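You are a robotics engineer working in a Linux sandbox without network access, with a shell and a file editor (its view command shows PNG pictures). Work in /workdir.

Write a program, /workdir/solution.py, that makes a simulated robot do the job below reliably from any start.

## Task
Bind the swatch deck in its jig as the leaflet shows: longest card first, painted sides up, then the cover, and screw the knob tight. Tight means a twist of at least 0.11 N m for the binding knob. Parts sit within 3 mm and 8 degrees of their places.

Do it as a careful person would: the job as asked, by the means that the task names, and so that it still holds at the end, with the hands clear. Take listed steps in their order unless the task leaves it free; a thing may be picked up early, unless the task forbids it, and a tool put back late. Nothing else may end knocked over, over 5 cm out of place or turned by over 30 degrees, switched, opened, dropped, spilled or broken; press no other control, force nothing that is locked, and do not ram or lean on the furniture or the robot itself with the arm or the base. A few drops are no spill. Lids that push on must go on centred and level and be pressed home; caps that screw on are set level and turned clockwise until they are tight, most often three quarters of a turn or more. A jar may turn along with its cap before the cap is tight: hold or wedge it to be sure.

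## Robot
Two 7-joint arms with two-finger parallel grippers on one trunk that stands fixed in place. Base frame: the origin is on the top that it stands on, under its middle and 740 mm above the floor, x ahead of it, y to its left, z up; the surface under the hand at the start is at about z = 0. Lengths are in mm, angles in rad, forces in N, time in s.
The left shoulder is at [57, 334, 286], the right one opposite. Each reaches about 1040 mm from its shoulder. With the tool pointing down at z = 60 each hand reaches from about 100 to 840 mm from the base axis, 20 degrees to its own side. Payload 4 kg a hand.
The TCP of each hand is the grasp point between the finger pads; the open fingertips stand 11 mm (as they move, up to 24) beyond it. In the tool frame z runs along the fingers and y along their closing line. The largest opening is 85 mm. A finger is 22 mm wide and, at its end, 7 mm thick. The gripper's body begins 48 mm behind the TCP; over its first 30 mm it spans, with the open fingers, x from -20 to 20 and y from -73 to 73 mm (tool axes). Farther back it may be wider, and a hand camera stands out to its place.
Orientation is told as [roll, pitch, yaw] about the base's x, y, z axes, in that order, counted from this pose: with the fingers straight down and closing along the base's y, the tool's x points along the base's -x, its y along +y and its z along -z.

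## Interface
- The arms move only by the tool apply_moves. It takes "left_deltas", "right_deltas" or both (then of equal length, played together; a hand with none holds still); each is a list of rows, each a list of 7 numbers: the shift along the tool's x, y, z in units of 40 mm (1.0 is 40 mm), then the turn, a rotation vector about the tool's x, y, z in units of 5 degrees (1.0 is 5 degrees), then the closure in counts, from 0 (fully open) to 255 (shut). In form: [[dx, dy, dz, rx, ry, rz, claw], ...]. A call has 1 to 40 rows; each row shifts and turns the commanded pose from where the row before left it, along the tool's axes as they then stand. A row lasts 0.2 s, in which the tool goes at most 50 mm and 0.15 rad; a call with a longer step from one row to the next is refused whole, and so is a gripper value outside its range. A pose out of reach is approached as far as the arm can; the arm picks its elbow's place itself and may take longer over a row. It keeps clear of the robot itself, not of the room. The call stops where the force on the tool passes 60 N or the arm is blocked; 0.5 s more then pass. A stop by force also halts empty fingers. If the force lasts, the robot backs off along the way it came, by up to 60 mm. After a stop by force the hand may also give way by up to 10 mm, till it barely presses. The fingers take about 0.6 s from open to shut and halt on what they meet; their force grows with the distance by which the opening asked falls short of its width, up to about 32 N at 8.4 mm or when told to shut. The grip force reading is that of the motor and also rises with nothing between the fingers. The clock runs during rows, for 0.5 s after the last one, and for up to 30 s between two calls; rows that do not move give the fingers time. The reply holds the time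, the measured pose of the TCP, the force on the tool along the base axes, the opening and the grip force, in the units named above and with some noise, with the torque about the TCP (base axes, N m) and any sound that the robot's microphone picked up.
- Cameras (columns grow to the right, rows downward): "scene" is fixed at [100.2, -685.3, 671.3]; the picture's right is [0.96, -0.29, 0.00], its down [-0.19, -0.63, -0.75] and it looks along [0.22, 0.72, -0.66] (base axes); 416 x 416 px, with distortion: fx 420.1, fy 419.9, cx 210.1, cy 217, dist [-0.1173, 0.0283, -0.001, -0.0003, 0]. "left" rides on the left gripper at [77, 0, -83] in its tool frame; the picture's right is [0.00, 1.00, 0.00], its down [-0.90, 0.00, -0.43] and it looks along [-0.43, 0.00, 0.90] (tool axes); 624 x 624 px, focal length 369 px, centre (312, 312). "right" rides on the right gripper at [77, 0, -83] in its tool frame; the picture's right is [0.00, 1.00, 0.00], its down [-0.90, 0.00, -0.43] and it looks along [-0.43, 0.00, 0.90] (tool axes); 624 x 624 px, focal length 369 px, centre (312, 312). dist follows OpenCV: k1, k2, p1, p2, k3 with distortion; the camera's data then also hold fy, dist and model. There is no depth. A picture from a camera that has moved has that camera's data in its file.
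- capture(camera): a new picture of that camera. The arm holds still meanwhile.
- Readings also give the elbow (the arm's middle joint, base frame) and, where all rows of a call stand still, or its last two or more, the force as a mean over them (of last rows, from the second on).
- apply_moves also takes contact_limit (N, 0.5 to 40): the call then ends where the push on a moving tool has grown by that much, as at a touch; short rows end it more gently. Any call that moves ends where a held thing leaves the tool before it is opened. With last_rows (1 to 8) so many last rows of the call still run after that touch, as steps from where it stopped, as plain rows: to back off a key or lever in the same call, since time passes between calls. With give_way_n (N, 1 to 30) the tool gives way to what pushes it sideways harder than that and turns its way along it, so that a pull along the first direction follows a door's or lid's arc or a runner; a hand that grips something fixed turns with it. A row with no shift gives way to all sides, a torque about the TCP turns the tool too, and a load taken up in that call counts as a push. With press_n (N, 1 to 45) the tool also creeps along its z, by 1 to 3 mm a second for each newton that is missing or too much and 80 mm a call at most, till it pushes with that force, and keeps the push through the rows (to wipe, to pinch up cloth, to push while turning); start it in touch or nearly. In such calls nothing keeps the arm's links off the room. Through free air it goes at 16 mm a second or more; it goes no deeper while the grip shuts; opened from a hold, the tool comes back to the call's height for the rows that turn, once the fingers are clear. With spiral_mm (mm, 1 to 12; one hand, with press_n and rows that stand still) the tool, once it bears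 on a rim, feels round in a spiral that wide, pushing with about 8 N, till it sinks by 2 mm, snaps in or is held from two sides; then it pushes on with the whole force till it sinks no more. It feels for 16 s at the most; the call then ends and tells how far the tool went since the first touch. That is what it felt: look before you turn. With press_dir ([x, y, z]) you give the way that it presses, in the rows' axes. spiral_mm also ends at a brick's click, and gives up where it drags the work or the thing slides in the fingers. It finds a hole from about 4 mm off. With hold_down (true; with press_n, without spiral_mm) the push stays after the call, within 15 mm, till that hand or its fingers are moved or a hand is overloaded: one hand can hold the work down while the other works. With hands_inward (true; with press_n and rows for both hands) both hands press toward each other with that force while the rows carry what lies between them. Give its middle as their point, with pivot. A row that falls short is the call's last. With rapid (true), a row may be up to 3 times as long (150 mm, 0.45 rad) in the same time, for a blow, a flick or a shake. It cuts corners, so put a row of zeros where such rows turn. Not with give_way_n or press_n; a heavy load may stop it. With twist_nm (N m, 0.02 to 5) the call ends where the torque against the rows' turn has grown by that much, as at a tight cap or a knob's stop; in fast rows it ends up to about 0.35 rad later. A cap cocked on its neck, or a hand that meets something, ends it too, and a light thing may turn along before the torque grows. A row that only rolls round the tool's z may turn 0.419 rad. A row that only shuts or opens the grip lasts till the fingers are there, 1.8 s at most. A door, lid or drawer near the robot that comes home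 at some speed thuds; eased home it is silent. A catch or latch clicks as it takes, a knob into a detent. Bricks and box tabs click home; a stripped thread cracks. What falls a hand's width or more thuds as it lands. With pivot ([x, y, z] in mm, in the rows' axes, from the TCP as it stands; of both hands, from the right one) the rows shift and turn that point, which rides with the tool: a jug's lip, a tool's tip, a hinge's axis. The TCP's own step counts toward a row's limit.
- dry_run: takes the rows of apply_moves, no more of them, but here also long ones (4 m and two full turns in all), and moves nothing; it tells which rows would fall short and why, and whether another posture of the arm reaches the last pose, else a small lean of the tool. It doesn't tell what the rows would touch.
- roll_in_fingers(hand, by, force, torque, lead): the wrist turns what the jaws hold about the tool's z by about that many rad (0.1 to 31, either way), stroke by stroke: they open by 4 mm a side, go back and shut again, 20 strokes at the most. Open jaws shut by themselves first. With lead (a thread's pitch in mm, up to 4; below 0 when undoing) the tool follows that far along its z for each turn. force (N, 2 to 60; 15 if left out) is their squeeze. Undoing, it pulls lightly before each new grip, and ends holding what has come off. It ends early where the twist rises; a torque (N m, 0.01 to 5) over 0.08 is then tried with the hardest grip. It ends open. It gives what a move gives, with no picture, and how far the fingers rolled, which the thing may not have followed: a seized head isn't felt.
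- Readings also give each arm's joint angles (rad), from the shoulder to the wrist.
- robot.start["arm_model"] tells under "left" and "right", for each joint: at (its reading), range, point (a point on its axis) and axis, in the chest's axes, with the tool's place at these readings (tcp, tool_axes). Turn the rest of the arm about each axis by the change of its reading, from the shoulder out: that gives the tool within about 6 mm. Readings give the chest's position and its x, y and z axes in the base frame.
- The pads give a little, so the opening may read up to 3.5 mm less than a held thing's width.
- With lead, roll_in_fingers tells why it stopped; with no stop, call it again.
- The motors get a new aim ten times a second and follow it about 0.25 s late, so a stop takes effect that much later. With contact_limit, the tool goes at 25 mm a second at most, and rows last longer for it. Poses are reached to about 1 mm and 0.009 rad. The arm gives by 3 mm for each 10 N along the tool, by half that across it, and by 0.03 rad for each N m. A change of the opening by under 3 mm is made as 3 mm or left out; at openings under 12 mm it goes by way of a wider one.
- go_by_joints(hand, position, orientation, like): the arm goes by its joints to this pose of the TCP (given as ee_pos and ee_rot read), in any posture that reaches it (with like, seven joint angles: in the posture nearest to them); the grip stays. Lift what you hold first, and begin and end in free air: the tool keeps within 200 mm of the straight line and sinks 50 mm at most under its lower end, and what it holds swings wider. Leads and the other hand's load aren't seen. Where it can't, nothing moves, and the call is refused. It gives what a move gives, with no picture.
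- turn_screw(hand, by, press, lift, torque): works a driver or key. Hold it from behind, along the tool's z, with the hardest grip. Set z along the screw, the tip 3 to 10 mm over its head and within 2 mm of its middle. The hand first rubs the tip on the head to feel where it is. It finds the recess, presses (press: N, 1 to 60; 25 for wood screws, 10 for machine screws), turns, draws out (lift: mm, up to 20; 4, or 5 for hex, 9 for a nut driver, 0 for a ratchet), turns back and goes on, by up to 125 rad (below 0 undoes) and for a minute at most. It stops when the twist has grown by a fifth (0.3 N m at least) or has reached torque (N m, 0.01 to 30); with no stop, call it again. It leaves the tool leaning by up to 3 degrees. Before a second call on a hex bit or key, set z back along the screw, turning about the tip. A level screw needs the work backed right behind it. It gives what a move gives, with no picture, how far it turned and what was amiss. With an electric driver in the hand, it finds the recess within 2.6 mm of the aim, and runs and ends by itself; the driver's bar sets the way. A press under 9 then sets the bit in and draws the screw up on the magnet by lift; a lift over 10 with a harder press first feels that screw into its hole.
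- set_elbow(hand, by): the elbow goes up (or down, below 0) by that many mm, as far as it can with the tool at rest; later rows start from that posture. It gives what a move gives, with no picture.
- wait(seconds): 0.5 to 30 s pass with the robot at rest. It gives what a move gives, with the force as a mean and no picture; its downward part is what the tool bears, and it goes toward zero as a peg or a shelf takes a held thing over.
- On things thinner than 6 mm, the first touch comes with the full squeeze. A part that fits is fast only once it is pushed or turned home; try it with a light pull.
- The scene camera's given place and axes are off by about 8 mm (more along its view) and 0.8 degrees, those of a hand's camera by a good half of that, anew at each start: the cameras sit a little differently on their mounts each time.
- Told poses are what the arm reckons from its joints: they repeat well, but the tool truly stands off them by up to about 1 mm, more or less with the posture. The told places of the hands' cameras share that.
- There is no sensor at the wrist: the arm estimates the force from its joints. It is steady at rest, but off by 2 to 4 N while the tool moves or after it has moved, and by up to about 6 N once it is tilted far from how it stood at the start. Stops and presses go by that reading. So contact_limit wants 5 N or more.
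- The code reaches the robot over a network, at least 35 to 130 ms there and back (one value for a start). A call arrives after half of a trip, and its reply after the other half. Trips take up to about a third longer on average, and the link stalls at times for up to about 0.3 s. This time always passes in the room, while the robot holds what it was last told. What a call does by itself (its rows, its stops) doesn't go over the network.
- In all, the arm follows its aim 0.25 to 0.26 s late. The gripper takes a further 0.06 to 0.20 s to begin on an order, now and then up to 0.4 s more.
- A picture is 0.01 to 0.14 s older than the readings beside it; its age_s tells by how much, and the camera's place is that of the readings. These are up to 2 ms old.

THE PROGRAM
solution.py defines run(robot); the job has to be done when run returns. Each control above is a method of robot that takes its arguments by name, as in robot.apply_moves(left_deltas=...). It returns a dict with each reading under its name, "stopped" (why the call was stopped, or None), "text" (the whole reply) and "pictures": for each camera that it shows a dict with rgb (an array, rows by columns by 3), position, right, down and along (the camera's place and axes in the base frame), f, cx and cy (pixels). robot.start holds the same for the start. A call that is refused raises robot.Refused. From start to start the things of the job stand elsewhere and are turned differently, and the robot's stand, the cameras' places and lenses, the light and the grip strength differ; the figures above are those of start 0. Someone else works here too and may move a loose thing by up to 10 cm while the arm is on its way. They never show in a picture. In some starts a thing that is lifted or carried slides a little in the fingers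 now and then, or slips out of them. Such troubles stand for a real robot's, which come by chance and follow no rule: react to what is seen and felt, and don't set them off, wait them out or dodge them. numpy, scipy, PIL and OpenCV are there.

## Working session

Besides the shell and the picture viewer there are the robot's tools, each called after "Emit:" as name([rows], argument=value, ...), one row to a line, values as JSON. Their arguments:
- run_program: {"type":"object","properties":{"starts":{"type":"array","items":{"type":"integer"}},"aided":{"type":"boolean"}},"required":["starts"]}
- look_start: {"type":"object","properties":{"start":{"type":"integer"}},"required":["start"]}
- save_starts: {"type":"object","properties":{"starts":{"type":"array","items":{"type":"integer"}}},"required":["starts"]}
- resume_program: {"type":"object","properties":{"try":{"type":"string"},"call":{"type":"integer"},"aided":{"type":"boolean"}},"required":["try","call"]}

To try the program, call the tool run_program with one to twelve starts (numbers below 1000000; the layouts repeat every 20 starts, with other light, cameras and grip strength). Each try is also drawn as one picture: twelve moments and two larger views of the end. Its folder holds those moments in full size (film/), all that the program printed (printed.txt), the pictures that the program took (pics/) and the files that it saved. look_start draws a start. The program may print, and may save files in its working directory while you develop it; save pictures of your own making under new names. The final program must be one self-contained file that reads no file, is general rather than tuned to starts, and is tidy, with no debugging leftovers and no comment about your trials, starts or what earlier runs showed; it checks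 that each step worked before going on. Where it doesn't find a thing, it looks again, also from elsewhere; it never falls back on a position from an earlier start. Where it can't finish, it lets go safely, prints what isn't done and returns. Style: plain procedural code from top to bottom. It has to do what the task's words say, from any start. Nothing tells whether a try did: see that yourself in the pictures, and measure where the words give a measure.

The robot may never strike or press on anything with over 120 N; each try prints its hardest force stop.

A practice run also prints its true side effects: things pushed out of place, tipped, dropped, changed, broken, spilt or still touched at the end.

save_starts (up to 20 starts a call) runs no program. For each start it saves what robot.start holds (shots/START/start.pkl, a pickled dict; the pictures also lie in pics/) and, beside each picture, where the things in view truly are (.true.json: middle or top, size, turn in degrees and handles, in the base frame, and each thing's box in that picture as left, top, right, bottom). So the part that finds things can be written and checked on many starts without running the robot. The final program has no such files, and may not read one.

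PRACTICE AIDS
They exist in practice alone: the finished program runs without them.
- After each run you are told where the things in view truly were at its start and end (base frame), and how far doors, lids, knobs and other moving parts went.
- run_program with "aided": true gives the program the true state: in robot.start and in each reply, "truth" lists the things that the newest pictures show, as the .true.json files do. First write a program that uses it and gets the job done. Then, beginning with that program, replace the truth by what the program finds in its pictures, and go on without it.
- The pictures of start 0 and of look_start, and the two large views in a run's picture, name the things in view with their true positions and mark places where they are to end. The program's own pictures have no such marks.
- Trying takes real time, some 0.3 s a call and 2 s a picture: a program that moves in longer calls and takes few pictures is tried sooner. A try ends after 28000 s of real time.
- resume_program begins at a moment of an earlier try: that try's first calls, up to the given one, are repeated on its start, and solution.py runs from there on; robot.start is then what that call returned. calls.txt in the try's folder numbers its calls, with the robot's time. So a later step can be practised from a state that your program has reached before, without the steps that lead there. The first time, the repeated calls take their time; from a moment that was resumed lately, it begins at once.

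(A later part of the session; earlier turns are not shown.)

Emit:
run_program(starts=[0,4,5,6,7,8,9,10,11,12], aided=true)

```text
start 0: the program ran to its end; ended at 225 s after 239 calls; force stops 0; side effects: swatch knob is still touched; picture: runs/011_start0/film.png
truly, at the start (base frame, mm): umber swatch card middle [404.0, 77.0, 15.0], turned -90.0 degrees; sienna swatch card middle [304.0, -157.0, 15.0], turned -90.0 degrees; sap swatch card middle [412.0, -289.0, 15.0], turned -90.0 degrees; leaf swatch card middle [416.0, 209.0, 15.0], turned -90.0 degrees; viridian swatch card middle [420.0, -91.0, 15.0], turned -90.0 degrees; cerulean swatch card middle [424.0, -223.0, 15.0], turned -90.0 degrees; ultramarine swatch card middle [284.0, 143.0, 15.0], turned -90.0 degrees; violet swatch card middle [432.0, 143.0, 15.0], turned -90.0 degrees; rose swatch card middle [276.0, -223.0, 15.0], turned -90.0 degrees; alizarin swatch card middle [272.0, -91.0, 15.0], turned -90.0 degrees; burnt orange swatch card middle [268.0, 209.0, 15.0], turned -90.0 degrees; gold swatch card middle [264.0, -289.0, 15.0], turned -90.0 degrees; lemon swatch card middle [452.0, -157.0, 15.0], turned -90.0 degrees; deck cover middle [257.0, 77.0, 16.0], turned -90.0 degrees; binding knob middle [491.0, 25.0, 15.0], turned 166.0 degrees; blue t-shirt middle [333.0, 375.0, 24.0], its own corners (two of the hem, then the upper outer ends) [[341.0, 345.0, 1.0], [353.0, 367.0, 1.0], [310.0, 424.0, 1.0], [414.0, 359.0, 7.0]], the middle of its top edge [273.0, 374.0, 10.0], 23% lying open
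truly, at the end (base frame, mm): umber swatch card middle [353.0, -7.0, 23.0], turned -90.0 degrees; leaf swatch card middle [364.0, -7.0, 29.0], turned -90.0 degrees; viridian swatch card middle [369.0, -7.0, 31.0], turned -90.0 degrees; cerulean swatch card middle [372.0, -9.0, 33.0], turned -88.0 degrees; ultramarine swatch card middle [376.0, -7.0, 34.0], turned -90.0 degrees; violet swatch card middle [380.0, -8.0, 36.0], turned -90.0 degrees; rose swatch card middle [385.0, -8.0, 38.0], turned -90.0 degrees; alizarin swatch card middle [388.0, -8.0, 40.0], turned -90.0 degrees; burnt orange swatch card middle [392.0, -7.0, 42.0], turned -89.0 degrees; gold swatch card middle [397.0, -8.0, 44.0], turned -89.0 degrees; lemon swatch card middle [401.0, -7.0, 46.0], turned -90.0 degrees; deck cover middle [405.0, -7.0, 49.0], turned -89.0 degrees; binding knob middle [425.0, -8.0, 63.0], turned 166.0 degrees; swatch board middle [355.0, -40.0, 26.0], turned -90.0 degrees; swatch leaflet middle [628.0, -56.0, 133.0], turned -91.0 degrees; blue t-shirt middle [333.0, 375.0, 24.0], its own corners (two of the hem, then the upper outer ends) [[341.0, 345.0, 1.0], [353.0, 367.0, 1.0], [310.0, 424.0, 1.0], [414.0, 359.0, 7.0]], the middle of its top edge [273.0, 374.0, 10.0], 23% lying open

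start 4: the program ran to its end; ended at 230 s after 239 calls; force stops 0; side effects: swatch knob is still touched; picture: runs/011_start4/film.png
truly, at the start (base frame, mm): umber swatch card middle [404.0, 127.0, 15.0], turned -90.0 degrees; sienna swatch card middle [304.0, -107.0, 15.0], turned -90.0 degrees; sap swatch card middle [412.0, -239.0, 15.0], turned -90.0 degrees; leaf swatch card middle [416.0, 259.0, 15.0], turned -90.0 degrees; viridian swatch card middle [420.0, -41.0, 15.0], turned -90.0 degrees; cerulean swatch card middle [424.0, -173.0, 15.0], turned -90.0 degrees; ultramarine swatch card middle [284.0, 193.0, 15.0], turned -90.0 degrees; violet swatch card middle [432.0, 193.0, 15.0], turned -90.0 degrees; rose swatch card middle [276.0, -173.0, 15.0], turned -90.0 degrees; alizarin swatch card middle [272.0, -41.0, 15.0], turned -90.0 degrees; burnt orange swatch card middle [268.0, 259.0, 15.0], turned -90.0 degrees; gold swatch card middle [264.0, -239.0, 15.0], turned -90.0 degrees; lemon swatch card middle [452.0, -107.0, 15.0], turned -90.0 degrees; deck cover middle [257.0, 127.0, 16.0], turned -90.0 degrees; binding knob middle [466.0, 50.0, 15.0], turned -122.0 degrees; swatch leaflet middle [625.0, 10.0, 133.0], turned -90.0 degrees
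truly, at the end (base frame, mm): umber swatch card middle [352.0, 43.0, 23.0], turned -90.0 degrees; sienna swatch card middle [356.0, 44.0, 25.0], turned -90.0 degrees; sap swatch card middle [360.0, 43.0, 27.0], turned -90.0 degrees; leaf swatch card middle [365.0, 43.0, 29.0], turned -90.0 degrees; viridian swatch card middle [368.0, 43.0, 31.0], turned -89.0 degrees; cerulean swatch card middle [372.0, 44.0, 32.0], turned -90.0 degrees; ultramarine swatch card middle [376.0, 44.0, 34.0], turned -90.0 degrees; violet swatch card middle [380.0, 44.0, 36.0], turned -90.0 degrees; rose swatch card middle [384.0, 44.0, 38.0], turned -90.0 degrees; alizarin swatch card middle [388.0, 44.0, 40.0], turned -90.0 degrees; burnt orange swatch card middle [392.0, 44.0, 42.0], turned -90.0 degrees; gold swatch card middle [395.0, 44.0, 44.0], turned -90.0 degrees; lemon swatch card middle [400.0, 44.0, 46.0], turned -90.0 degrees; deck cover middle [405.0, 44.0, 49.0], turned -90.0 degrees; binding knob middle [425.0, 44.0, 63.0], turned -123.0 degrees; deck back middle [348.0, 43.0, 37.0], turned -90.0 degrees

start 5: the program ran to its end; ended at 246 s after 240 calls; force stops 0; side effects: swatch knob is still touched; picture: runs/011_start5/film.png
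truly, at the start (base frame, mm): umber swatch card middle [404.0, 27.0, 15.0], turned -90.0 degrees; sienna swatch card middle [304.0, -207.0, 15.0], turned -90.0 degrees; sap swatch card middle [412.0, -339.0, 15.0], turned -90.0 degrees; leaf swatch card middle [416.0, 159.0, 15.0], turned -90.0 degrees; viridian swatch card middle [420.0, -141.0, 15.0], turned -90.0 degrees; cerulean swatch card middle [424.0, -273.0, 15.0], turned -90.0 degrees; ultramarine swatch card middle [284.0, 93.0, 15.0], turned -90.0 degrees; violet swatch card middle [432.0, 93.0, 15.0], turned -90.0 degrees; rose swatch card middle [276.0, -273.0, 15.0], turned -90.0 degrees; alizarin swatch card middle [272.0, -141.0, 15.0], turned -90.0 degrees; burnt orange swatch card middle [268.0, 159.0, 15.0], turned -90.0 degrees; gold swatch card middle [264.0, -339.0, 15.0], turned -90.0 degrees; lemon swatch card middle [452.0, -207.0, 15.0], turned -90.0 degrees; deck cover middle [257.0, 27.0, 16.0], turned -90.0 degrees; binding knob middle [479.0, -57.0, 15.0], turned 90.0 degrees; swatch leaflet middle [620.0, -80.0, 133.0], turned -90.0 degrees
truly, at the end (base frame, mm): umber swatch card middle [353.0, -57.0, 23.0], turned -90.0 degrees; sienna swatch card middle [356.0, -57.0, 25.0], turned -90.0 degrees; sap swatch card middle [361.0, -57.0, 27.0], turned -90.0 degrees; leaf swatch card middle [365.0, -57.0, 29.0], turned -90.0 degrees; viridian swatch card middle [369.0, -58.0, 31.0], turned -90.0 degrees; cerulean swatch card middle [373.0, -57.0, 32.0], turned -90.0 degrees; ultramarine swatch card middle [377.0, -58.0, 34.0], turned -90.0 degrees; violet swatch card middle [381.0, -57.0, 36.0], turned -90.0 degrees; rose swatch card middle [385.0, -57.0, 38.0], turned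 -90.0 degrees; alizarin swatch card middle [388.0, -57.0, 40.0], turned -90.0 degrees; burnt orange swatch card middle [393.0, -57.0, 42.0], turned -89.0 degrees; gold swatch card middle [397.0, -57.0, 44.0], turned -90.0 degrees; lemon swatch card middle [401.0, -57.0, 46.0], turned -90.0 degrees; deck cover middle [405.0, -57.0, 49.0], turned -90.0 degrees; binding knob middle [425.0, -57.0, 63.0], turned 90.0 degrees; deck back middle [348.0, -57.0, 37.0], turned -90.0 degrees

start 6: the program ran to its end; ended at 226 s after 243 calls; force stops 0; side effects: swatch knob is still touched; picture: runs/011_start6/film.png
truly, at the start (base frame, mm): umber swatch card middle [354.0, -23.0, 15.0], turned -90.0 degrees; sienna swatch card middle [254.0, -257.0, 15.0], turned -90.0 degrees; sap swatch card middle [362.0, -389.0, 15.0], turned -90.0 degrees; leaf swatch card middle [366.0, 109.0, 15.0], turned -90.0 degrees; viridian swatch card middle [370.0, -191.0, 15.0], turned -90.0 degrees; cerulean swatch card middle [374.0, -323.0, 15.0], turned -90.0 degrees; ultramarine swatch card middle [234.0, 43.0, 15.0], turned -90.0 degrees; violet swatch card middle [382.0, 43.0, 15.0], turned -90.0 degrees; rose swatch card middle [226.0, -323.0, 15.0], turned -90.0 degrees; alizarin swatch card middle [222.0, -191.0, 15.0], turned -90.0 degrees; burnt orange swatch card middle [218.0, 109.0, 15.0], turned -90.0 degrees; gold swatch card middle [214.0, -389.0, 15.0], turned -90.0 degrees; lemon swatch card middle [402.0, -257.0, 15.0], turned -90.0 degrees; deck cover middle [207.0, -23.0, 16.0], turned -90.0 degrees; binding knob middle [421.0, -136.0, 15.0], turned -30.0 degrees; swatch leaflet middle [570.0, -130.0, 133.0], turned -90.0 degrees
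truly, at the end (base frame, mm): umber swatch card middle [303.0, -107.0, 23.0], turned -90.0 degrees; sienna swatch card middle [307.0, -107.0, 25.0], turned -91.0 degrees; sap swatch card middle [311.0, -107.0, 27.0], turned -90.0 degrees; leaf swatch card middle [315.0, -108.0, 29.0], turned -90.0 degrees; viridian swatch card middle [319.0, -107.0, 31.0], turned -90.0 degrees; cerulean swatch card middle [323.0, -107.0, 32.0], turned -90.0 degrees; ultramarine swatch card middle [327.0, -107.0, 34.0], turned -90.0 degrees; violet swatch card middle [331.0, -107.0, 36.0], turned -90.0 degrees; rose swatch card middle [334.0, -107.0, 38.0], turned -90.0 degrees; alizarin swatch card middle [339.0, -108.0, 40.0], turned -89.0 degrees; burnt orange swatch card middle [343.0, -108.0, 42.0], turned -89.0 degrees; gold swatch card middle [347.0, -107.0, 44.0], turned -90.0 degrees; lemon swatch card middle [351.0, -107.0, 46.0], turned -90.0 degrees; deck cover middle [356.0, -107.0, 48.0], turned -91.0 degrees; binding knob middle [376.0, -107.0, 63.0], turned -30.0 degrees; deck back middle [299.0, -107.0, 37.0], turned -90.0 degrees

start 7: the program ran to its end; ended at 237 s after 239 calls; force stops 0; side effects: swatch knob is still touched; picture: runs/011_start7/film.png
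truly, at the start (base frame, mm): umber swatch card middle [404.0, 77.0, 15.0], turned -90.0 degrees; sienna swatch card middle [304.0, -157.0, 15.0], turned -90.0 degrees; sap swatch card middle [412.0, -289.0, 15.0], turned -90.0 degrees; leaf swatch card middle [416.0, 209.0, 15.0], turned -90.0 degrees; viridian swatch card middle [420.0, -91.0, 15.0], turned -90.0 degrees; cerulean swatch card middle [424.0, -223.0, 15.0], turned -90.0 degrees; ultramarine swatch card middle [284.0, 143.0, 15.0], turned -90.0 degrees; violet swatch card middle [432.0, 143.0, 15.0], turned -90.0 degrees; rose swatch card middle [276.0, -223.0, 15.0], turned -90.0 degrees; alizarin swatch card middle [272.0, -91.0, 15.0], turned -90.0 degrees; burnt orange swatch card middle [268.0, 209.0, 15.0], turned -90.0 degrees; gold swatch card middle [264.0, -289.0, 15.0], turned -90.0 degrees; lemon swatch card middle [452.0, -157.0, 15.0], turned -90.0 degrees; deck cover middle [257.0, 77.0, 16.0], turned -90.0 degrees; binding knob middle [479.0, -7.0, 15.0], turned 90.0 degrees; blue t-shirt middle [333.0, 375.0, 24.0], its own corners (two of the hem, then the upper outer ends) [[341.0, 345.0, 1.0], [353.0, 367.0, 1.0], [310.0, 424.0, 1.0], [414.0, 359.0, 7.0]], the middle of its top edge [273.0, 374.0, 10.0], 23% lying open
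truly, at the end (base frame, mm): umber swatch card middle [352.0, -7.0, 23.0], turned -90.0 degrees; leaf swatch card middle [364.0, -6.0, 29.0], turned -90.0 degrees; viridian swatch card middle [368.0, -6.0, 31.0], turned -90.0 degrees; cerulean swatch card middle [372.0, -7.0, 32.0], turned -90.0 degrees; ultramarine swatch card middle [377.0, -6.0, 34.0], turned -90.0 degrees; violet swatch card middle [381.0, -7.0, 36.0], turned -90.0 degrees; rose swatch card middle [384.0, -7.0, 38.0], turned -90.0 degrees; alizarin swatch card middle [389.0, -7.0, 40.0], turned -90.0 degrees; burnt orange swatch card middle [392.0, -7.0, 42.0], turned -89.0 degrees; gold swatch card middle [396.0, -7.0, 44.0], turned -90.0 degrees; lemon swatch card middle [400.0, -7.0, 46.0], turned -90.0 degrees; deck cover middle [405.0, -6.0, 49.0], turned -89.0 degrees; binding knob middle [425.0, -6.0, 63.0], turned 90.0 degrees; deck back middle [348.0, -7.0, 37.0], turned -90.0 degrees; swatch board middle [355.0, -40.0, 26.0], turned -90.0 degrees; swatch leaflet middle [623.0, -23.0, 133.0], turned -89.0 degrees

start 8: the program ran to its end; ended at 236 s after 241 calls; force stops 0; side effects: swatch knob is still touched; picture: runs/011_start8/film.png
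truly, at the start (base frame, mm): umber swatch card middle [354.0, 27.0, 15.0], turned -90.0 degrees; sienna swatch card middle [254.0, -207.0, 15.0], turned -90.0 degrees; sap swatch card middle [362.0, -339.0, 15.0], turned -90.0 degrees; leaf swatch card middle [366.0, 159.0, 15.0], turned -90.0 degrees; viridian swatch card middle [370.0, -141.0, 15.0], turned -90.0 degrees; cerulean swatch card middle [374.0, -273.0, 15.0], turned -90.0 degrees; ultramarine swatch card middle [234.0, 93.0, 15.0], turned -90.0 degrees; violet swatch card middle [382.0, 93.0, 15.0], turned -90.0 degrees; rose swatch card middle [226.0, -273.0, 15.0], turned -90.0 degrees; alizarin swatch card middle [222.0, -141.0, 15.0], turned -90.0 degrees; burnt orange swatch card middle [218.0, 159.0, 15.0], turned -90.0 degrees; gold swatch card middle [214.0, -339.0, 15.0], turned -90.0 degrees; lemon swatch card middle [402.0, -207.0, 15.0], turned -90.0 degrees; deck cover middle [207.0, 27.0, 16.0], turned -90.0 degrees; binding knob middle [429.0, -57.0, 15.0], turned 90.0 degrees; swatch leaflet middle [573.0, -82.0, 133.0], turned -91.0 degrees
truly, at the end (base frame, mm): umber swatch card middle [302.0, -57.0, 23.0], turned -90.0 degrees; sienna swatch card middle [307.0, -57.0, 25.0], turned -90.0 degrees; sap swatch card middle [310.0, -57.0, 27.0], turned -90.0 degrees; leaf swatch card middle [314.0, -57.0, 29.0], turned -90.0 degrees; viridian swatch card middle [318.0, -57.0, 31.0], turned -90.0 degrees; cerulean swatch card middle [323.0, -57.0, 32.0], turned -90.0 degrees; ultramarine swatch card middle [327.0, -57.0, 34.0], turned -90.0 degrees; violet swatch card middle [331.0, -57.0, 36.0], turned -90.0 degrees; rose swatch card middle [334.0, -57.0, 38.0], turned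 -90.0 degrees; alizarin swatch card middle [339.0, -58.0, 40.0], turned -90.0 degrees; burnt orange swatch card middle [343.0, -58.0, 42.0], turned -90.0 degrees; gold swatch card middle [347.0, -57.0, 44.0], turned -90.0 degrees; lemon swatch card middle [350.0, -58.0, 46.0], turned -90.0 degrees; deck cover middle [355.0, -58.0, 49.0], turned -90.0 degrees; binding knob middle [375.0, -57.0, 63.0], turned 90.0 degrees; deck back middle [298.0, -57.0, 37.0], turned -90.0 degrees

start 9: the program ran to its end; ended at 232 s after 241 calls; force stops 0; side effects: swatch knob is still touched; picture: runs/011_start9/film.png
truly, at the start (base frame, mm): umber swatch card middle [354.0, 27.0, 15.0], turned -90.0 degrees; sienna swatch card middle [254.0, -207.0, 15.0], turned -90.0 degrees; sap swatch card middle [362.0, -339.0, 15.0], turned -90.0 degrees; leaf swatch card middle [366.0, 159.0, 15.0], turned -90.0 degrees; viridian swatch card middle [370.0, -141.0, 15.0], turned -90.0 degrees; cerulean swatch card middle [374.0, -273.0, 15.0], turned -90.0 degrees; ultramarine swatch card middle [234.0, 93.0, 15.0], turned -90.0 degrees; violet swatch card middle [382.0, 93.0, 15.0], turned -90.0 degrees; rose swatch card middle [226.0, -273.0, 15.0], turned -90.0 degrees; alizarin swatch card middle [222.0, -141.0, 15.0], turned -90.0 degrees; burnt orange swatch card middle [218.0, 159.0, 15.0], turned -90.0 degrees; gold swatch card middle [214.0, -339.0, 15.0], turned -90.0 degrees; lemon swatch card middle [402.0, -207.0, 15.0], turned -90.0 degrees; deck cover middle [207.0, 27.0, 16.0], turned -90.0 degrees; binding knob middle [433.0, -21.0, 15.0], turned 104.0 degrees; swatch leaflet middle [574.0, -54.0, 133.0], turned -90.0 degrees
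truly, at the end (base frame, mm): umber swatch card middle [303.0, -57.0, 23.0], turned -90.0 degrees; sienna swatch card middle [307.0, -57.0, 25.0], turned -90.0 degrees; sap swatch card middle [310.0, -57.0, 27.0], turned -90.0 degrees; leaf swatch card middle [315.0, -57.0, 29.0], turned -90.0 degrees; viridian swatch card middle [319.0, -57.0, 30.0], turned -90.0 degrees; cerulean swatch card middle [323.0, -57.0, 32.0], turned -90.0 degrees; ultramarine swatch card middle [326.0, -57.0, 34.0], turned -90.0 degrees; violet swatch card middle [330.0, -56.0, 36.0], turned -90.0 degrees; rose swatch card middle [335.0, -57.0, 38.0], turned -90.0 degrees; alizarin swatch card middle [338.0, -57.0, 40.0], turned -90.0 degrees; burnt orange swatch card middle [343.0, -57.0, 42.0], turned -90.0 degrees; gold swatch card middle [344.0, -56.0, 57.0], turned -90.0 degrees; lemon swatch card middle [350.0, -56.0, 59.0], turned -90.0 degrees; deck cover middle [355.0, -57.0, 61.0], turned -90.0 degrees; binding knob middle [375.0, -57.0, 71.0], turned 104.0 degrees; deck back middle [299.0, -57.0, 37.0], turned -90.0 degrees

start 10: the program ran to its end; ended at 239 s after 241 calls; force stops 0; side effects: swatch knob is still touched; picture: runs/011_start10/film.png
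truly, at the start (base frame, mm): umber swatch card middle [354.0, 27.0, 15.0], turned -90.0 degrees; sienna swatch card middle [254.0, -207.0, 15.0], turned -90.0 degrees; sap swatch card middle [362.0, -339.0, 15.0], turned -90.0 degrees; leaf swatch card middle [366.0, 159.0, 15.0], turned -90.0 degrees; viridian swatch card middle [370.0, -141.0, 15.0], turned -90.0 degrees; cerulean swatch card middle [374.0, -273.0, 15.0], turned -90.0 degrees; ultramarine swatch card middle [234.0, 93.0, 15.0], turned -90.0 degrees; violet swatch card middle [382.0, 93.0, 15.0], turned -90.0 degrees; rose swatch card middle [226.0, -273.0, 15.0], turned -90.0 degrees; alizarin swatch card middle [222.0, -141.0, 15.0], turned -90.0 degrees; burnt orange swatch card middle [218.0, 159.0, 15.0], turned -90.0 degrees; gold swatch card middle [214.0, -339.0, 15.0], turned -90.0 degrees; lemon swatch card middle [402.0, -207.0, 15.0], turned -90.0 degrees; deck cover middle [207.0, 27.0, 16.0], turned -90.0 degrees; binding knob middle [436.0, -98.0, 15.0], turned 3.0 degrees; swatch leaflet middle [574.0, -55.0, 133.0], turned -91.0 degrees
truly, at the end (base frame, mm): umber swatch card middle [302.0, -57.0, 23.0], turned -90.0 degrees; sienna swatch card middle [307.0, -57.0, 25.0], turned -90.0 degrees; sap swatch card middle [310.0, -57.0, 27.0], turned -90.0 degrees; leaf swatch card middle [315.0, -56.0, 29.0], turned -91.0 degrees; viridian swatch card middle [318.0, -57.0, 31.0], turned -90.0 degrees; cerulean swatch card middle [322.0, -57.0, 32.0], turned -90.0 degrees; ultramarine swatch card middle [327.0, -57.0, 34.0], turned -90.0 degrees; violet swatch card middle [331.0, -57.0, 36.0], turned -90.0 degrees; rose swatch card middle [334.0, -57.0, 38.0], turned -90.0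 degrees; alizarin swatch card middle [338.0, -57.0, 40.0], turned -90.0 degrees; burnt orange swatch card middle [342.0, -57.0, 42.0], turned -90.0 degrees; gold swatch card middle [346.0, -56.0, 44.0], turned -90.0 degrees; lemon swatch card middle [350.0, -57.0, 46.0], turned -90.0 degrees; deck cover middle [355.0, -57.0, 48.0], turned -91.0 degrees; binding knob middle [375.0, -57.0, 63.0], turned 3.0 degrees; deck back middle [298.0, -57.0, 37.0], turned -90.0 degrees

start 11: the program crashed; ended at 160 s after 184 calls; force stops 0; side effects: none; picture: runs/011_start11/film.png
truly, at the start (base frame, mm): umber swatch card middle [354.0, -23.0, 15.0], turned -90.0 degrees; sienna swatch card middle [254.0, -257.0, 15.0], turned -90.0 degrees; sap swatch card middle [362.0, -389.0, 15.0], turned -90.0 degrees; leaf swatch card middle [366.0, 109.0, 15.0], turned -90.0 degrees; viridian swatch card middle [370.0, -191.0, 15.0], turned -90.0 degrees; cerulean swatch card middle [374.0, -323.0, 15.0], turned -90.0 degrees; ultramarine swatch card middle [234.0, 43.0, 15.0], turned -90.0 degrees; violet swatch card middle [382.0, 43.0, 15.0], turned -90.0 degrees; rose swatch card middle [226.0, -323.0, 15.0], turned -90.0 degrees; alizarin swatch card middle [222.0, -191.0, 15.0], turned -90.0 degrees; burnt orange swatch card middle [218.0, 109.0, 15.0], turned -90.0 degrees; gold swatch card middle [214.0, -389.0, 15.0], turned -90.0 degrees; lemon swatch card middle [402.0, -257.0, 15.0], turned -90.0 degrees; deck cover middle [207.0, -23.0, 16.0], turned -90.0 degrees; binding knob middle [429.0, -107.0, 15.0], turned 90.0 degrees; swatch leaflet middle [570.0, -130.0, 133.0], turned -90.0 degrees
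truly, at the end (base frame, mm): umber swatch card middle [354.0, -23.0, 15.0], turned -90.0 degrees; sienna swatch card middle [306.0, -107.0, 23.0], turned -90.0 degrees; sap swatch card middle [310.0, -107.0, 25.0], turned -90.0 degrees; leaf swatch card middle [366.0, 109.0, 15.0], turned -90.0 degrees; viridian swatch card middle [318.0, -107.0, 27.0], turned -90.0 degrees; cerulean swatch card middle [322.0, -107.0, 29.0], turned -90.0 degrees; ultramarine swatch card middle [234.0, 43.0, 15.0], turned -90.0 degrees; violet swatch card middle [382.0, 43.0, 15.0], turned -90.0 degrees; rose swatch card middle [334.0, -107.0, 31.0], turned -90.0 degrees; alizarin swatch card middle [338.0, -107.0, 33.0], turned -90.0 degrees; burnt orange swatch card middle [218.0, 109.0, 15.0], turned -90.0 degrees; gold swatch card middle [214.0, -389.0, 15.0], turned -90.0 degrees; lemon swatch card middle [402.0, -257.0, 15.0], turned -90.0 degrees; deck cover middle [207.0, -23.0, 16.0], turned -90.0 degrees; binding knob middle [429.0, -107.0, 15.0], turned 90.0 degrees; deck back middle [298.0, -107.0, 37.0], turned -90.0 degrees
Traceback (most recent call last):
  File "solution.py", line 89, in run
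    move(h,(g+off+[0,0,40],R),(g+off+[0,0,12],R)); move(h,(g+off,R),contact_limit=8,step=4)
                                                   ~~~~^^^^^^^^^^^^^^^^^^^^^^^^^^^^^^^^^^^^
  File "solution.py", line 32, in move
    S['r']=S['robot'].apply_moves(**{h+'_deltas':rows},**kw)
           ~~~~~~~~~~~~~~~~~~~~~~^^^^^^^^^^^^^^^^^^^^^^^^^^^
Refused: the rows must be a list of 1 to 40 entries

start 12: the program crashed; ended at 150 s after 181 calls; force stops 0; side effects: none; picture: runs/011_start12/film.png
truly, at the start (base frame, mm): umber swatch card middle [404.0, -23.0, 15.0], turned -90.0 degrees; sienna swatch card middle [304.0, -257.0, 15.0], turned -90.0 degrees; sap swatch card middle [412.0, -389.0, 15.0], turned -90.0 degrees; leaf swatch card middle [416.0, 109.0, 15.0], turned -90.0 degrees; viridian swatch card middle [420.0, -191.0, 15.0], turned -90.0 degrees; cerulean swatch card middle [424.0, -323.0, 15.0], turned -90.0 degrees; ultramarine swatch card middle [284.0, 43.0, 15.0], turned -90.0 degrees; violet swatch card middle [432.0, 43.0, 15.0], turned -90.0 degrees; rose swatch card middle [276.0, -323.0, 15.0], turned -90.0 degrees; alizarin swatch card middle [272.0, -191.0, 15.0], turned -90.0 degrees; burnt orange swatch card middle [268.0, 109.0, 15.0], turned -90.0 degrees; gold swatch card middle [264.0, -389.0, 15.0], turned -90.0 degrees; lemon swatch card middle [452.0, -257.0, 15.0], turned -90.0 degrees; deck cover middle [257.0, -23.0, 16.0], turned -90.0 degrees; binding knob middle [468.0, -102.0, 15.0], turned 100.0 degrees; swatch leaflet middle [623.0, -155.0, 133.0], turned -89.0 degrees
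truly, at the end (base frame, mm): umber swatch card middle [404.0, -23.0, 15.0], turned -90.0 degrees; sienna swatch card middle [357.0, -107.0, 23.0], turned -90.0 degrees; sap swatch card middle [360.0, -107.0, 25.0], turned -90.0 degrees; leaf swatch card middle [416.0, 109.0, 15.0], turned -90.0 degrees; viridian swatch card middle [368.0, -108.0, 27.0], turned -90.0 degrees; cerulean swatch card middle [373.0, -109.0, 29.0], turned -88.0 degrees; ultramarine swatch card middle [284.0, 43.0, 15.0], turned -90.0 degrees; violet swatch card middle [432.0, 43.0, 15.0], turned -90.0 degrees; rose swatch card middle [384.0, -107.0, 31.0], turned -90.0 degrees; alizarin swatch card middle [389.0, -107.0, 33.0], turned -90.0 degrees; burnt orange swatch card middle [268.0, 109.0, 15.0], turned -90.0 degrees; gold swatch card middle [264.0, -389.0, 15.0], turned -90.0 degrees; lemon swatch card middle [452.0, -257.0, 15.0], turned -90.0 degrees; deck cover middle [257.0, -23.0, 16.0], turned -90.0 degrees; binding knob middle [468.0, -102.0, 15.0], turned 100.0 degrees; deck back middle [349.0, -107.0, 37.0], turned -90.0 degrees
Traceback (most recent call last):
  File "solution.py", line 89, in run
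    move(h,(g+off+[0,0,40],R),(g+off+[0,0,12],R)); move(h,(g+off,R),contact_limit=8,step=4)
                                                   ~~~~^^^^^^^^^^^^^^^^^^^^^^^^^^^^^^^^^^^^
  File "solution.py", line 32, in move
    S['r']=S['robot'].apply_moves(**{h+'_deltas':rows},**kw)
           ~~~~~~~~~~~~~~~~~~~~~~^^^^^^^^^^^^^^^^^^^^^^^^^^^
Refused: the rows must be a list of 1 to 40 entries
```

```bash
cd /workdir && ls && cat lib1.py && cat aided1.py
```

```text
aided1.py
all_left.png
all_right.png
all_scene.png
lib0.py
lib1.py
m.png
m2.png
mont.py
pics
runs
shots
slides.py
solution.py
start0
summ.py
vis0.py
import numpy as np, json, pickle
from scipy.spatial.transform import Rotation as Rot
R0=np.diag([-1.,1,-1])
S={}
def ori(yaw=0,pitch=0,roll=0): return Rot.from_euler('xyz',[roll,pitch,yaw]).as_matrix()@R0
def pose(h):
    r=S['r']; return np.array(r[h+'_ee_pos'],float), Rot.from_euler('xyz',r[h+'_ee_rot']).as_matrix()@R0
def init(robot):
    S['robot']=robot; S['r']=robot.start; S['claw']={'left':0,'right':0}; S['aim']={h:pose(h) for h in ('left','right')}; S['log']=[]
def claw_for(w): return float(np.clip(255*(1-w/85.),0,255))
def rows_to(p,R,p1,R1,claw,step=40,astep=0.13):
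    rv=Rot.from_matrix(R.T@R1).as_rotvec()
    n=int(max(1,np.ceil(np.linalg.norm(p1-p)/step),np.ceil(np.linalg.norm(rv)/astep)))
    rows=[]
    for i in range(n):
        Ri=R@Rot.from_rotvec(rv*i/n).as_matrix()
        rows.append([*(Ri.T@(p1-p)/n/40),*(np.degrees(rv)/n/5),claw])
    return [[float(v) for v in r] for r in rows]
def show(h,tag=''):
    r=S['r']; print(tag,'t',r['time'],r[h+'_ee_pos'],r[h+'_ee_rot'],'F',r[h+'_wrist_force'],'T',r[h+'_torque'],'w',r[h+'_gripper_width'],r[h+'_grasp_force'],r['stopped'],[ (k,v) for k,v in r.items() if 'sound' in k or 'short' in k])
def plan(h,way,step=40):
    p,R=S['aim'][h]; rows=[]
    for p1,R1 in way:
        p1=np.array(p1,float); rows+=rows_to(p,R,p1,R1,S['claw'][h],step); p,R=p1,R1
    return rows,p,R
def move(h,*way,claw=None,step=40,gain=0.3,**kw):
    if claw is not None: S['claw'][h]=claw
    rows,p,R=plan(h,way,step)
    S['r']=S['robot'].apply_moves(**{h+'_deltas':rows},**kw)
    pm,Rm=pose(h); e=pm-p; rv=Rot.from_matrix(Rm@R.T).as_rotvec()
    show(h,'move %s err %s %s'%(np.round(p,1),np.round(e,1),np.round(rv*1000)))
    if S['r']['stopped'] or np.linalg.norm(e)>4:
        S['aim'][h]=(pm,Rm); print(S['r']['text'].split('chest axes')[-1]); return False
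    S['aim'][h]=(p+gain*e,Rot.from_rotvec(gain*rv).as_matrix()@R); return True
def reach(h,*way):
    rows,_,_=plan(h,way,60)
    return 'fall short' not in S['robot'].dry_run(**{h+'_deltas':rows})['text']
def grip(h,claw,n=1):
    S['claw'][h]=claw
    S['r']=S['robot'].apply_moves(**{h+'_deltas':[[0,0,0,0,0,0,claw]]*n}); show(h,'grip %d'%claw)
def cap(c,tag=''):
    r=S['robot'].capture(camera=c)
    T={t['name']:t for t in r.get('truth',[])}
    S.setdefault('T',{}).update(T)
    pic={k:v for k,v in r['pictures'][c].items() if k!='rgb'}
    S['log'].append(dict(tag=tag,cam=c,pic=pic,truth=T,pose=pose(c) if c!='scene' else None,w=S['r'].get(c+'_gripper_width')))
    pickle.dump(S['log'],open('log.pkl','wb'))
    return T
import numpy as np, json, pickle
from scipy.spatial.transform import Rotation as Rot
R0=np.diag([-1.,1,-1])
S={}
LOGF=open('log.txt','w')
import builtins
def print(*a): builtins.print(*a,file=LOGF,flush=True)
def ori(yaw=0,pitch=0,roll=0): return Rot.from_euler('xyz',[roll,pitch,yaw]).as_matrix()@R0
def pose(h):
    r=S['r']; return np.array(r[h+'_ee_pos'],float), Rot.from_euler('xyz',r[h+'_ee_rot']).as_matrix()@R0
def init(robot):
    S['robot']=robot; S['r']=robot.start; S['claw']={'left':0,'right':0}; S['aim']={h:pose(h) for h in ('left','right')}; S['log']=[]
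def claw_for(w): return float(np.clip(255*(1-w/85.),0,255))
def rows_to(p,R,p1,R1,claw,step=40,astep=0.13):
    rv=Rot.from_matrix(R.T@R1).as_rotvec()
    n=int(max(1,np.ceil(np.linalg.norm(p1-p)/step),np.ceil(np.linalg.norm(rv)/astep)))
    rows=[]
    for i in range(n):
        Ri=R@Rot.from_rotvec(rv*i/n).as_matrix()
        rows.append([*(Ri.T@(p1-p)/n/40),*(np.degrees(rv)/n/5),claw])
    return [[float(v) for v in r] for r in rows]
def show(h,tag=''):
    r=S['r']; print(tag,'t',r['time'],r[h+'_ee_pos'],r[h+'_ee_rot'],'F',r[h+'_wrist_force'],'T',r[h+'_torque'],'w',r[h+'_gripper_width'],r[h+'_grasp_force'],r['stopped'],[ (k,v) for k,v in r.items() if 'sound' in k or 'short' in k])
def plan(h,way,step=40):
    p,R=S['aim'][h]; rows=[]
    for p1,R1 in way:
        p1=np.array(p1,float); rows+=rows_to(p,R,p1,R1,S['claw'][h],step); p,R=p1,R1
    return rows,p,R
def move(h,*way,claw=None,step=40,gain=0.3,**kw):
    if claw is not None: S['claw'][h]=claw
    rows,p,R=plan(h,way,step)
    S['r']=S['robot'].apply_moves(**{h+'_deltas':rows},**kw)
    pm,Rm=pose(h); e=pm-p; rv=Rot.from_matrix(Rm@R.T).as_rotvec()
    show(h,'move %s err %s %s'%(np.round(p,1),np.round(e,1),np.round(rv*1000)))
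    if S['r']['stopped'] or np.linalg.norm(e)>4:
        S['aim'][h]=(pm,Rm); print(S['r']['text'].split('chest axes')[-1]); return False
    S['aim'][h]=(p+gain*e,Rot.from_rotvec(gain*rv).as_matrix()@R); return True
def reach(h,*way):
    rows,_,_=plan(h,way,60)
    return 'fall short' not in S['robot'].dry_run(**{h+'_deltas':rows})['text']
def grip(h,claw,n=1):
    S['claw'][h]=claw
    S['r']=S['robot'].apply_moves(**{h+'_deltas':[[0,0,0,0,0,0,claw]]*n}); show(h,'grip %d'%claw)
def cap(c,tag=''):
    r=S['robot'].capture(camera=c)
    T={t['name']:t for t in r.get('truth',[])}
    S.setdefault('T',{}).update(T)
    pic={k:v for k,v in r['pictures'][c].items() if k!='rgb'}
    S['log'].append(dict(tag=tag,cam=c,pic=pic,truth=T,pose=pose(c) if c!='scene' else None,w=S['r'].get(c+'_gripper_width')))
    pickle.dump(S['log'],open('log.pkl','wb'))
    return T

def rel(h,t):
    p,R=pose(h)
    return 'TRUE %s c %s yaw %s tilt %s z %s in tool %s'%(t['name'],t['centre'],t['yaw'],t['tilt'],t['foot_top_z'],np.round(R.T@(np.array(t['centre'])-p),1))
def now(n): return {t['name']:t for t in S['r']['truth']}.get(n,S['T'][n])
def eye(c,R): return (np.array(c,float)-R@[77,0,-83],R)
def run(robot):
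    init(robot); h='right'
    S['T']={t['name']:t for t in robot.start['truth']}
    move('left',([400,450,320],ori()))
    D=ori(0,0.44)
    move(h,eye([360,-40,380],D)); cap(h,'overview')
    T=S['T']; u=T['umber swatch card']['centre']
    post=np.array([u[0]+21,u[1]-84,56.])
    for dy in (-190,140):
        move(h,eye(post+[-20,dy,230],D)); cap(h,'survey')
    for yaw,pitch in ((0,0),(90,0),(180,0),(0,25)):
        R=ori(np.radians(yaw),np.radians(pitch))
        if yaw==0 and pitch: move(h,(post+[-40,0,110],ori(1.57)))
        move(h,(post+[-40,0,110],R)); cap(h,'calib')
    move(h,(post+[30,0,45],ori())); cap(h,'jig')
    names=sorted([n for n in T if 'card' in n],key=lambda n:-T[n]['size'][1])+['deck cover']
    top=21
    for n in names:
        for attempt in range(2):
            t=T[n]; L=t['size'][1]; th=3 if n=='deck cover' else 2
            a=np.radians(t['yaw']+90); ax=np.array([np.cos(a),np.sin(a),0])
            hole=np.array(t['centre'])+ax*(L/2-12); hole[2]=14
            BACK=max(L/2-12,38); g=hole-ax*BACK
            for pitch in np.radians([0,12,20,28]):
                R=ori(a,pitch)
                off=-R[:,2]*23+[0,0,-6+11*np.sin(pitch)]
                if reach(h,(g+off+[0,0,60],R),(g+off,R)): break
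            move(h,(S['aim'][h][0]*[1,1,0]+[0,0,100],S['aim'][h][1]),(g+off+[10,0,60],R),claw=claw_for(50))
            cap(h,'above '+n); print(rel(h,T[n]))
            if np.linalg.norm(np.array(T[n]['centre'])-t['centre'])<2: break
            print('MOVED',t,T[n])
        move(h,(g+off+[0,0,40],R),(g+off+[0,0,12],R)); move(h,(g+off,R),contact_limit=8,step=4)
        grip(h,255); print(rel(h,now(n)))
        R1=ori(0,pitch); off1=-R1[:,2]*23+[0,0,-6+11*np.sin(pitch)]
        q=post+off1-[BACK,0,0]; side=np.sign(g[1]-post[1])
        ok=move(h,(g+off+[0,0,60],R)); print(rel(h,now(n)))
        ok=ok and move(h,(q+[BACK+10,60*side,18],R1)); cap(h,'beside '+n); print(rel(h,T[n]))
        ok=ok and move(h,(q+[0,0,18],R1),(q+[0,0,5],R1)); cap(h,'hover '+n); print(rel(h,T[n]))
        if ok:
            q[2]+=top+7-56
            move(h,(q,R1),contact_limit=8,step=4); print(rel(h,now(n)))
        if not ok or S['r'][h+'_gripper_width']<33:
            print('LOST',n); move(h,(S['aim'][h][0]+[0,0,40],R1),claw=0); cap(h,'lost '+n); print(rel(h,T[n]))
            move(h,eye(np.array(T[n]['centre'])+[30,0,200],D)); cap(h,'lost '+n); print(rel(h,T[n])); continue
        grip(h,claw_for(44))
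        move(h,(q*[1,1,0]+[0,0,100],R1),(post+[20,0,50],ori())); cap(h,'placed '+n); print(rel(h,T[n]))
        top+=th
    k=np.array(T['binding knob']['centre']); k[2]=6
    d=k-post; yaw=0 if abs(d[0])>abs(d[1]) else np.pi/2
    R=ori(yaw)
    move(h,(k+[0,0,90],R),claw=claw_for(40)); cap(h,'above knob'); k=np.array(T['binding knob']['centre']); k[2]=6
    move(h,(k+[0,0,90],R),(k+[0,0,45],R)); move(h,(k+[0,0,30],R),contact_limit=8,step=4); grip(h,255); cap(h,'gripped knob'); print(rel(h,T['binding knob']))
    R=ori()
    move(h,(k+[0,0,95],S['aim'][h][1]),(post+[0,0,44],R),(post+[0,0,36],R)); cap(h,'hover knob'); print(rel(h,T['binding knob']))
    move(h,(post+[0,0,22],R),contact_limit=6,step=2); cap(h,'on knob'); print(rel(h,T['binding knob']))
```

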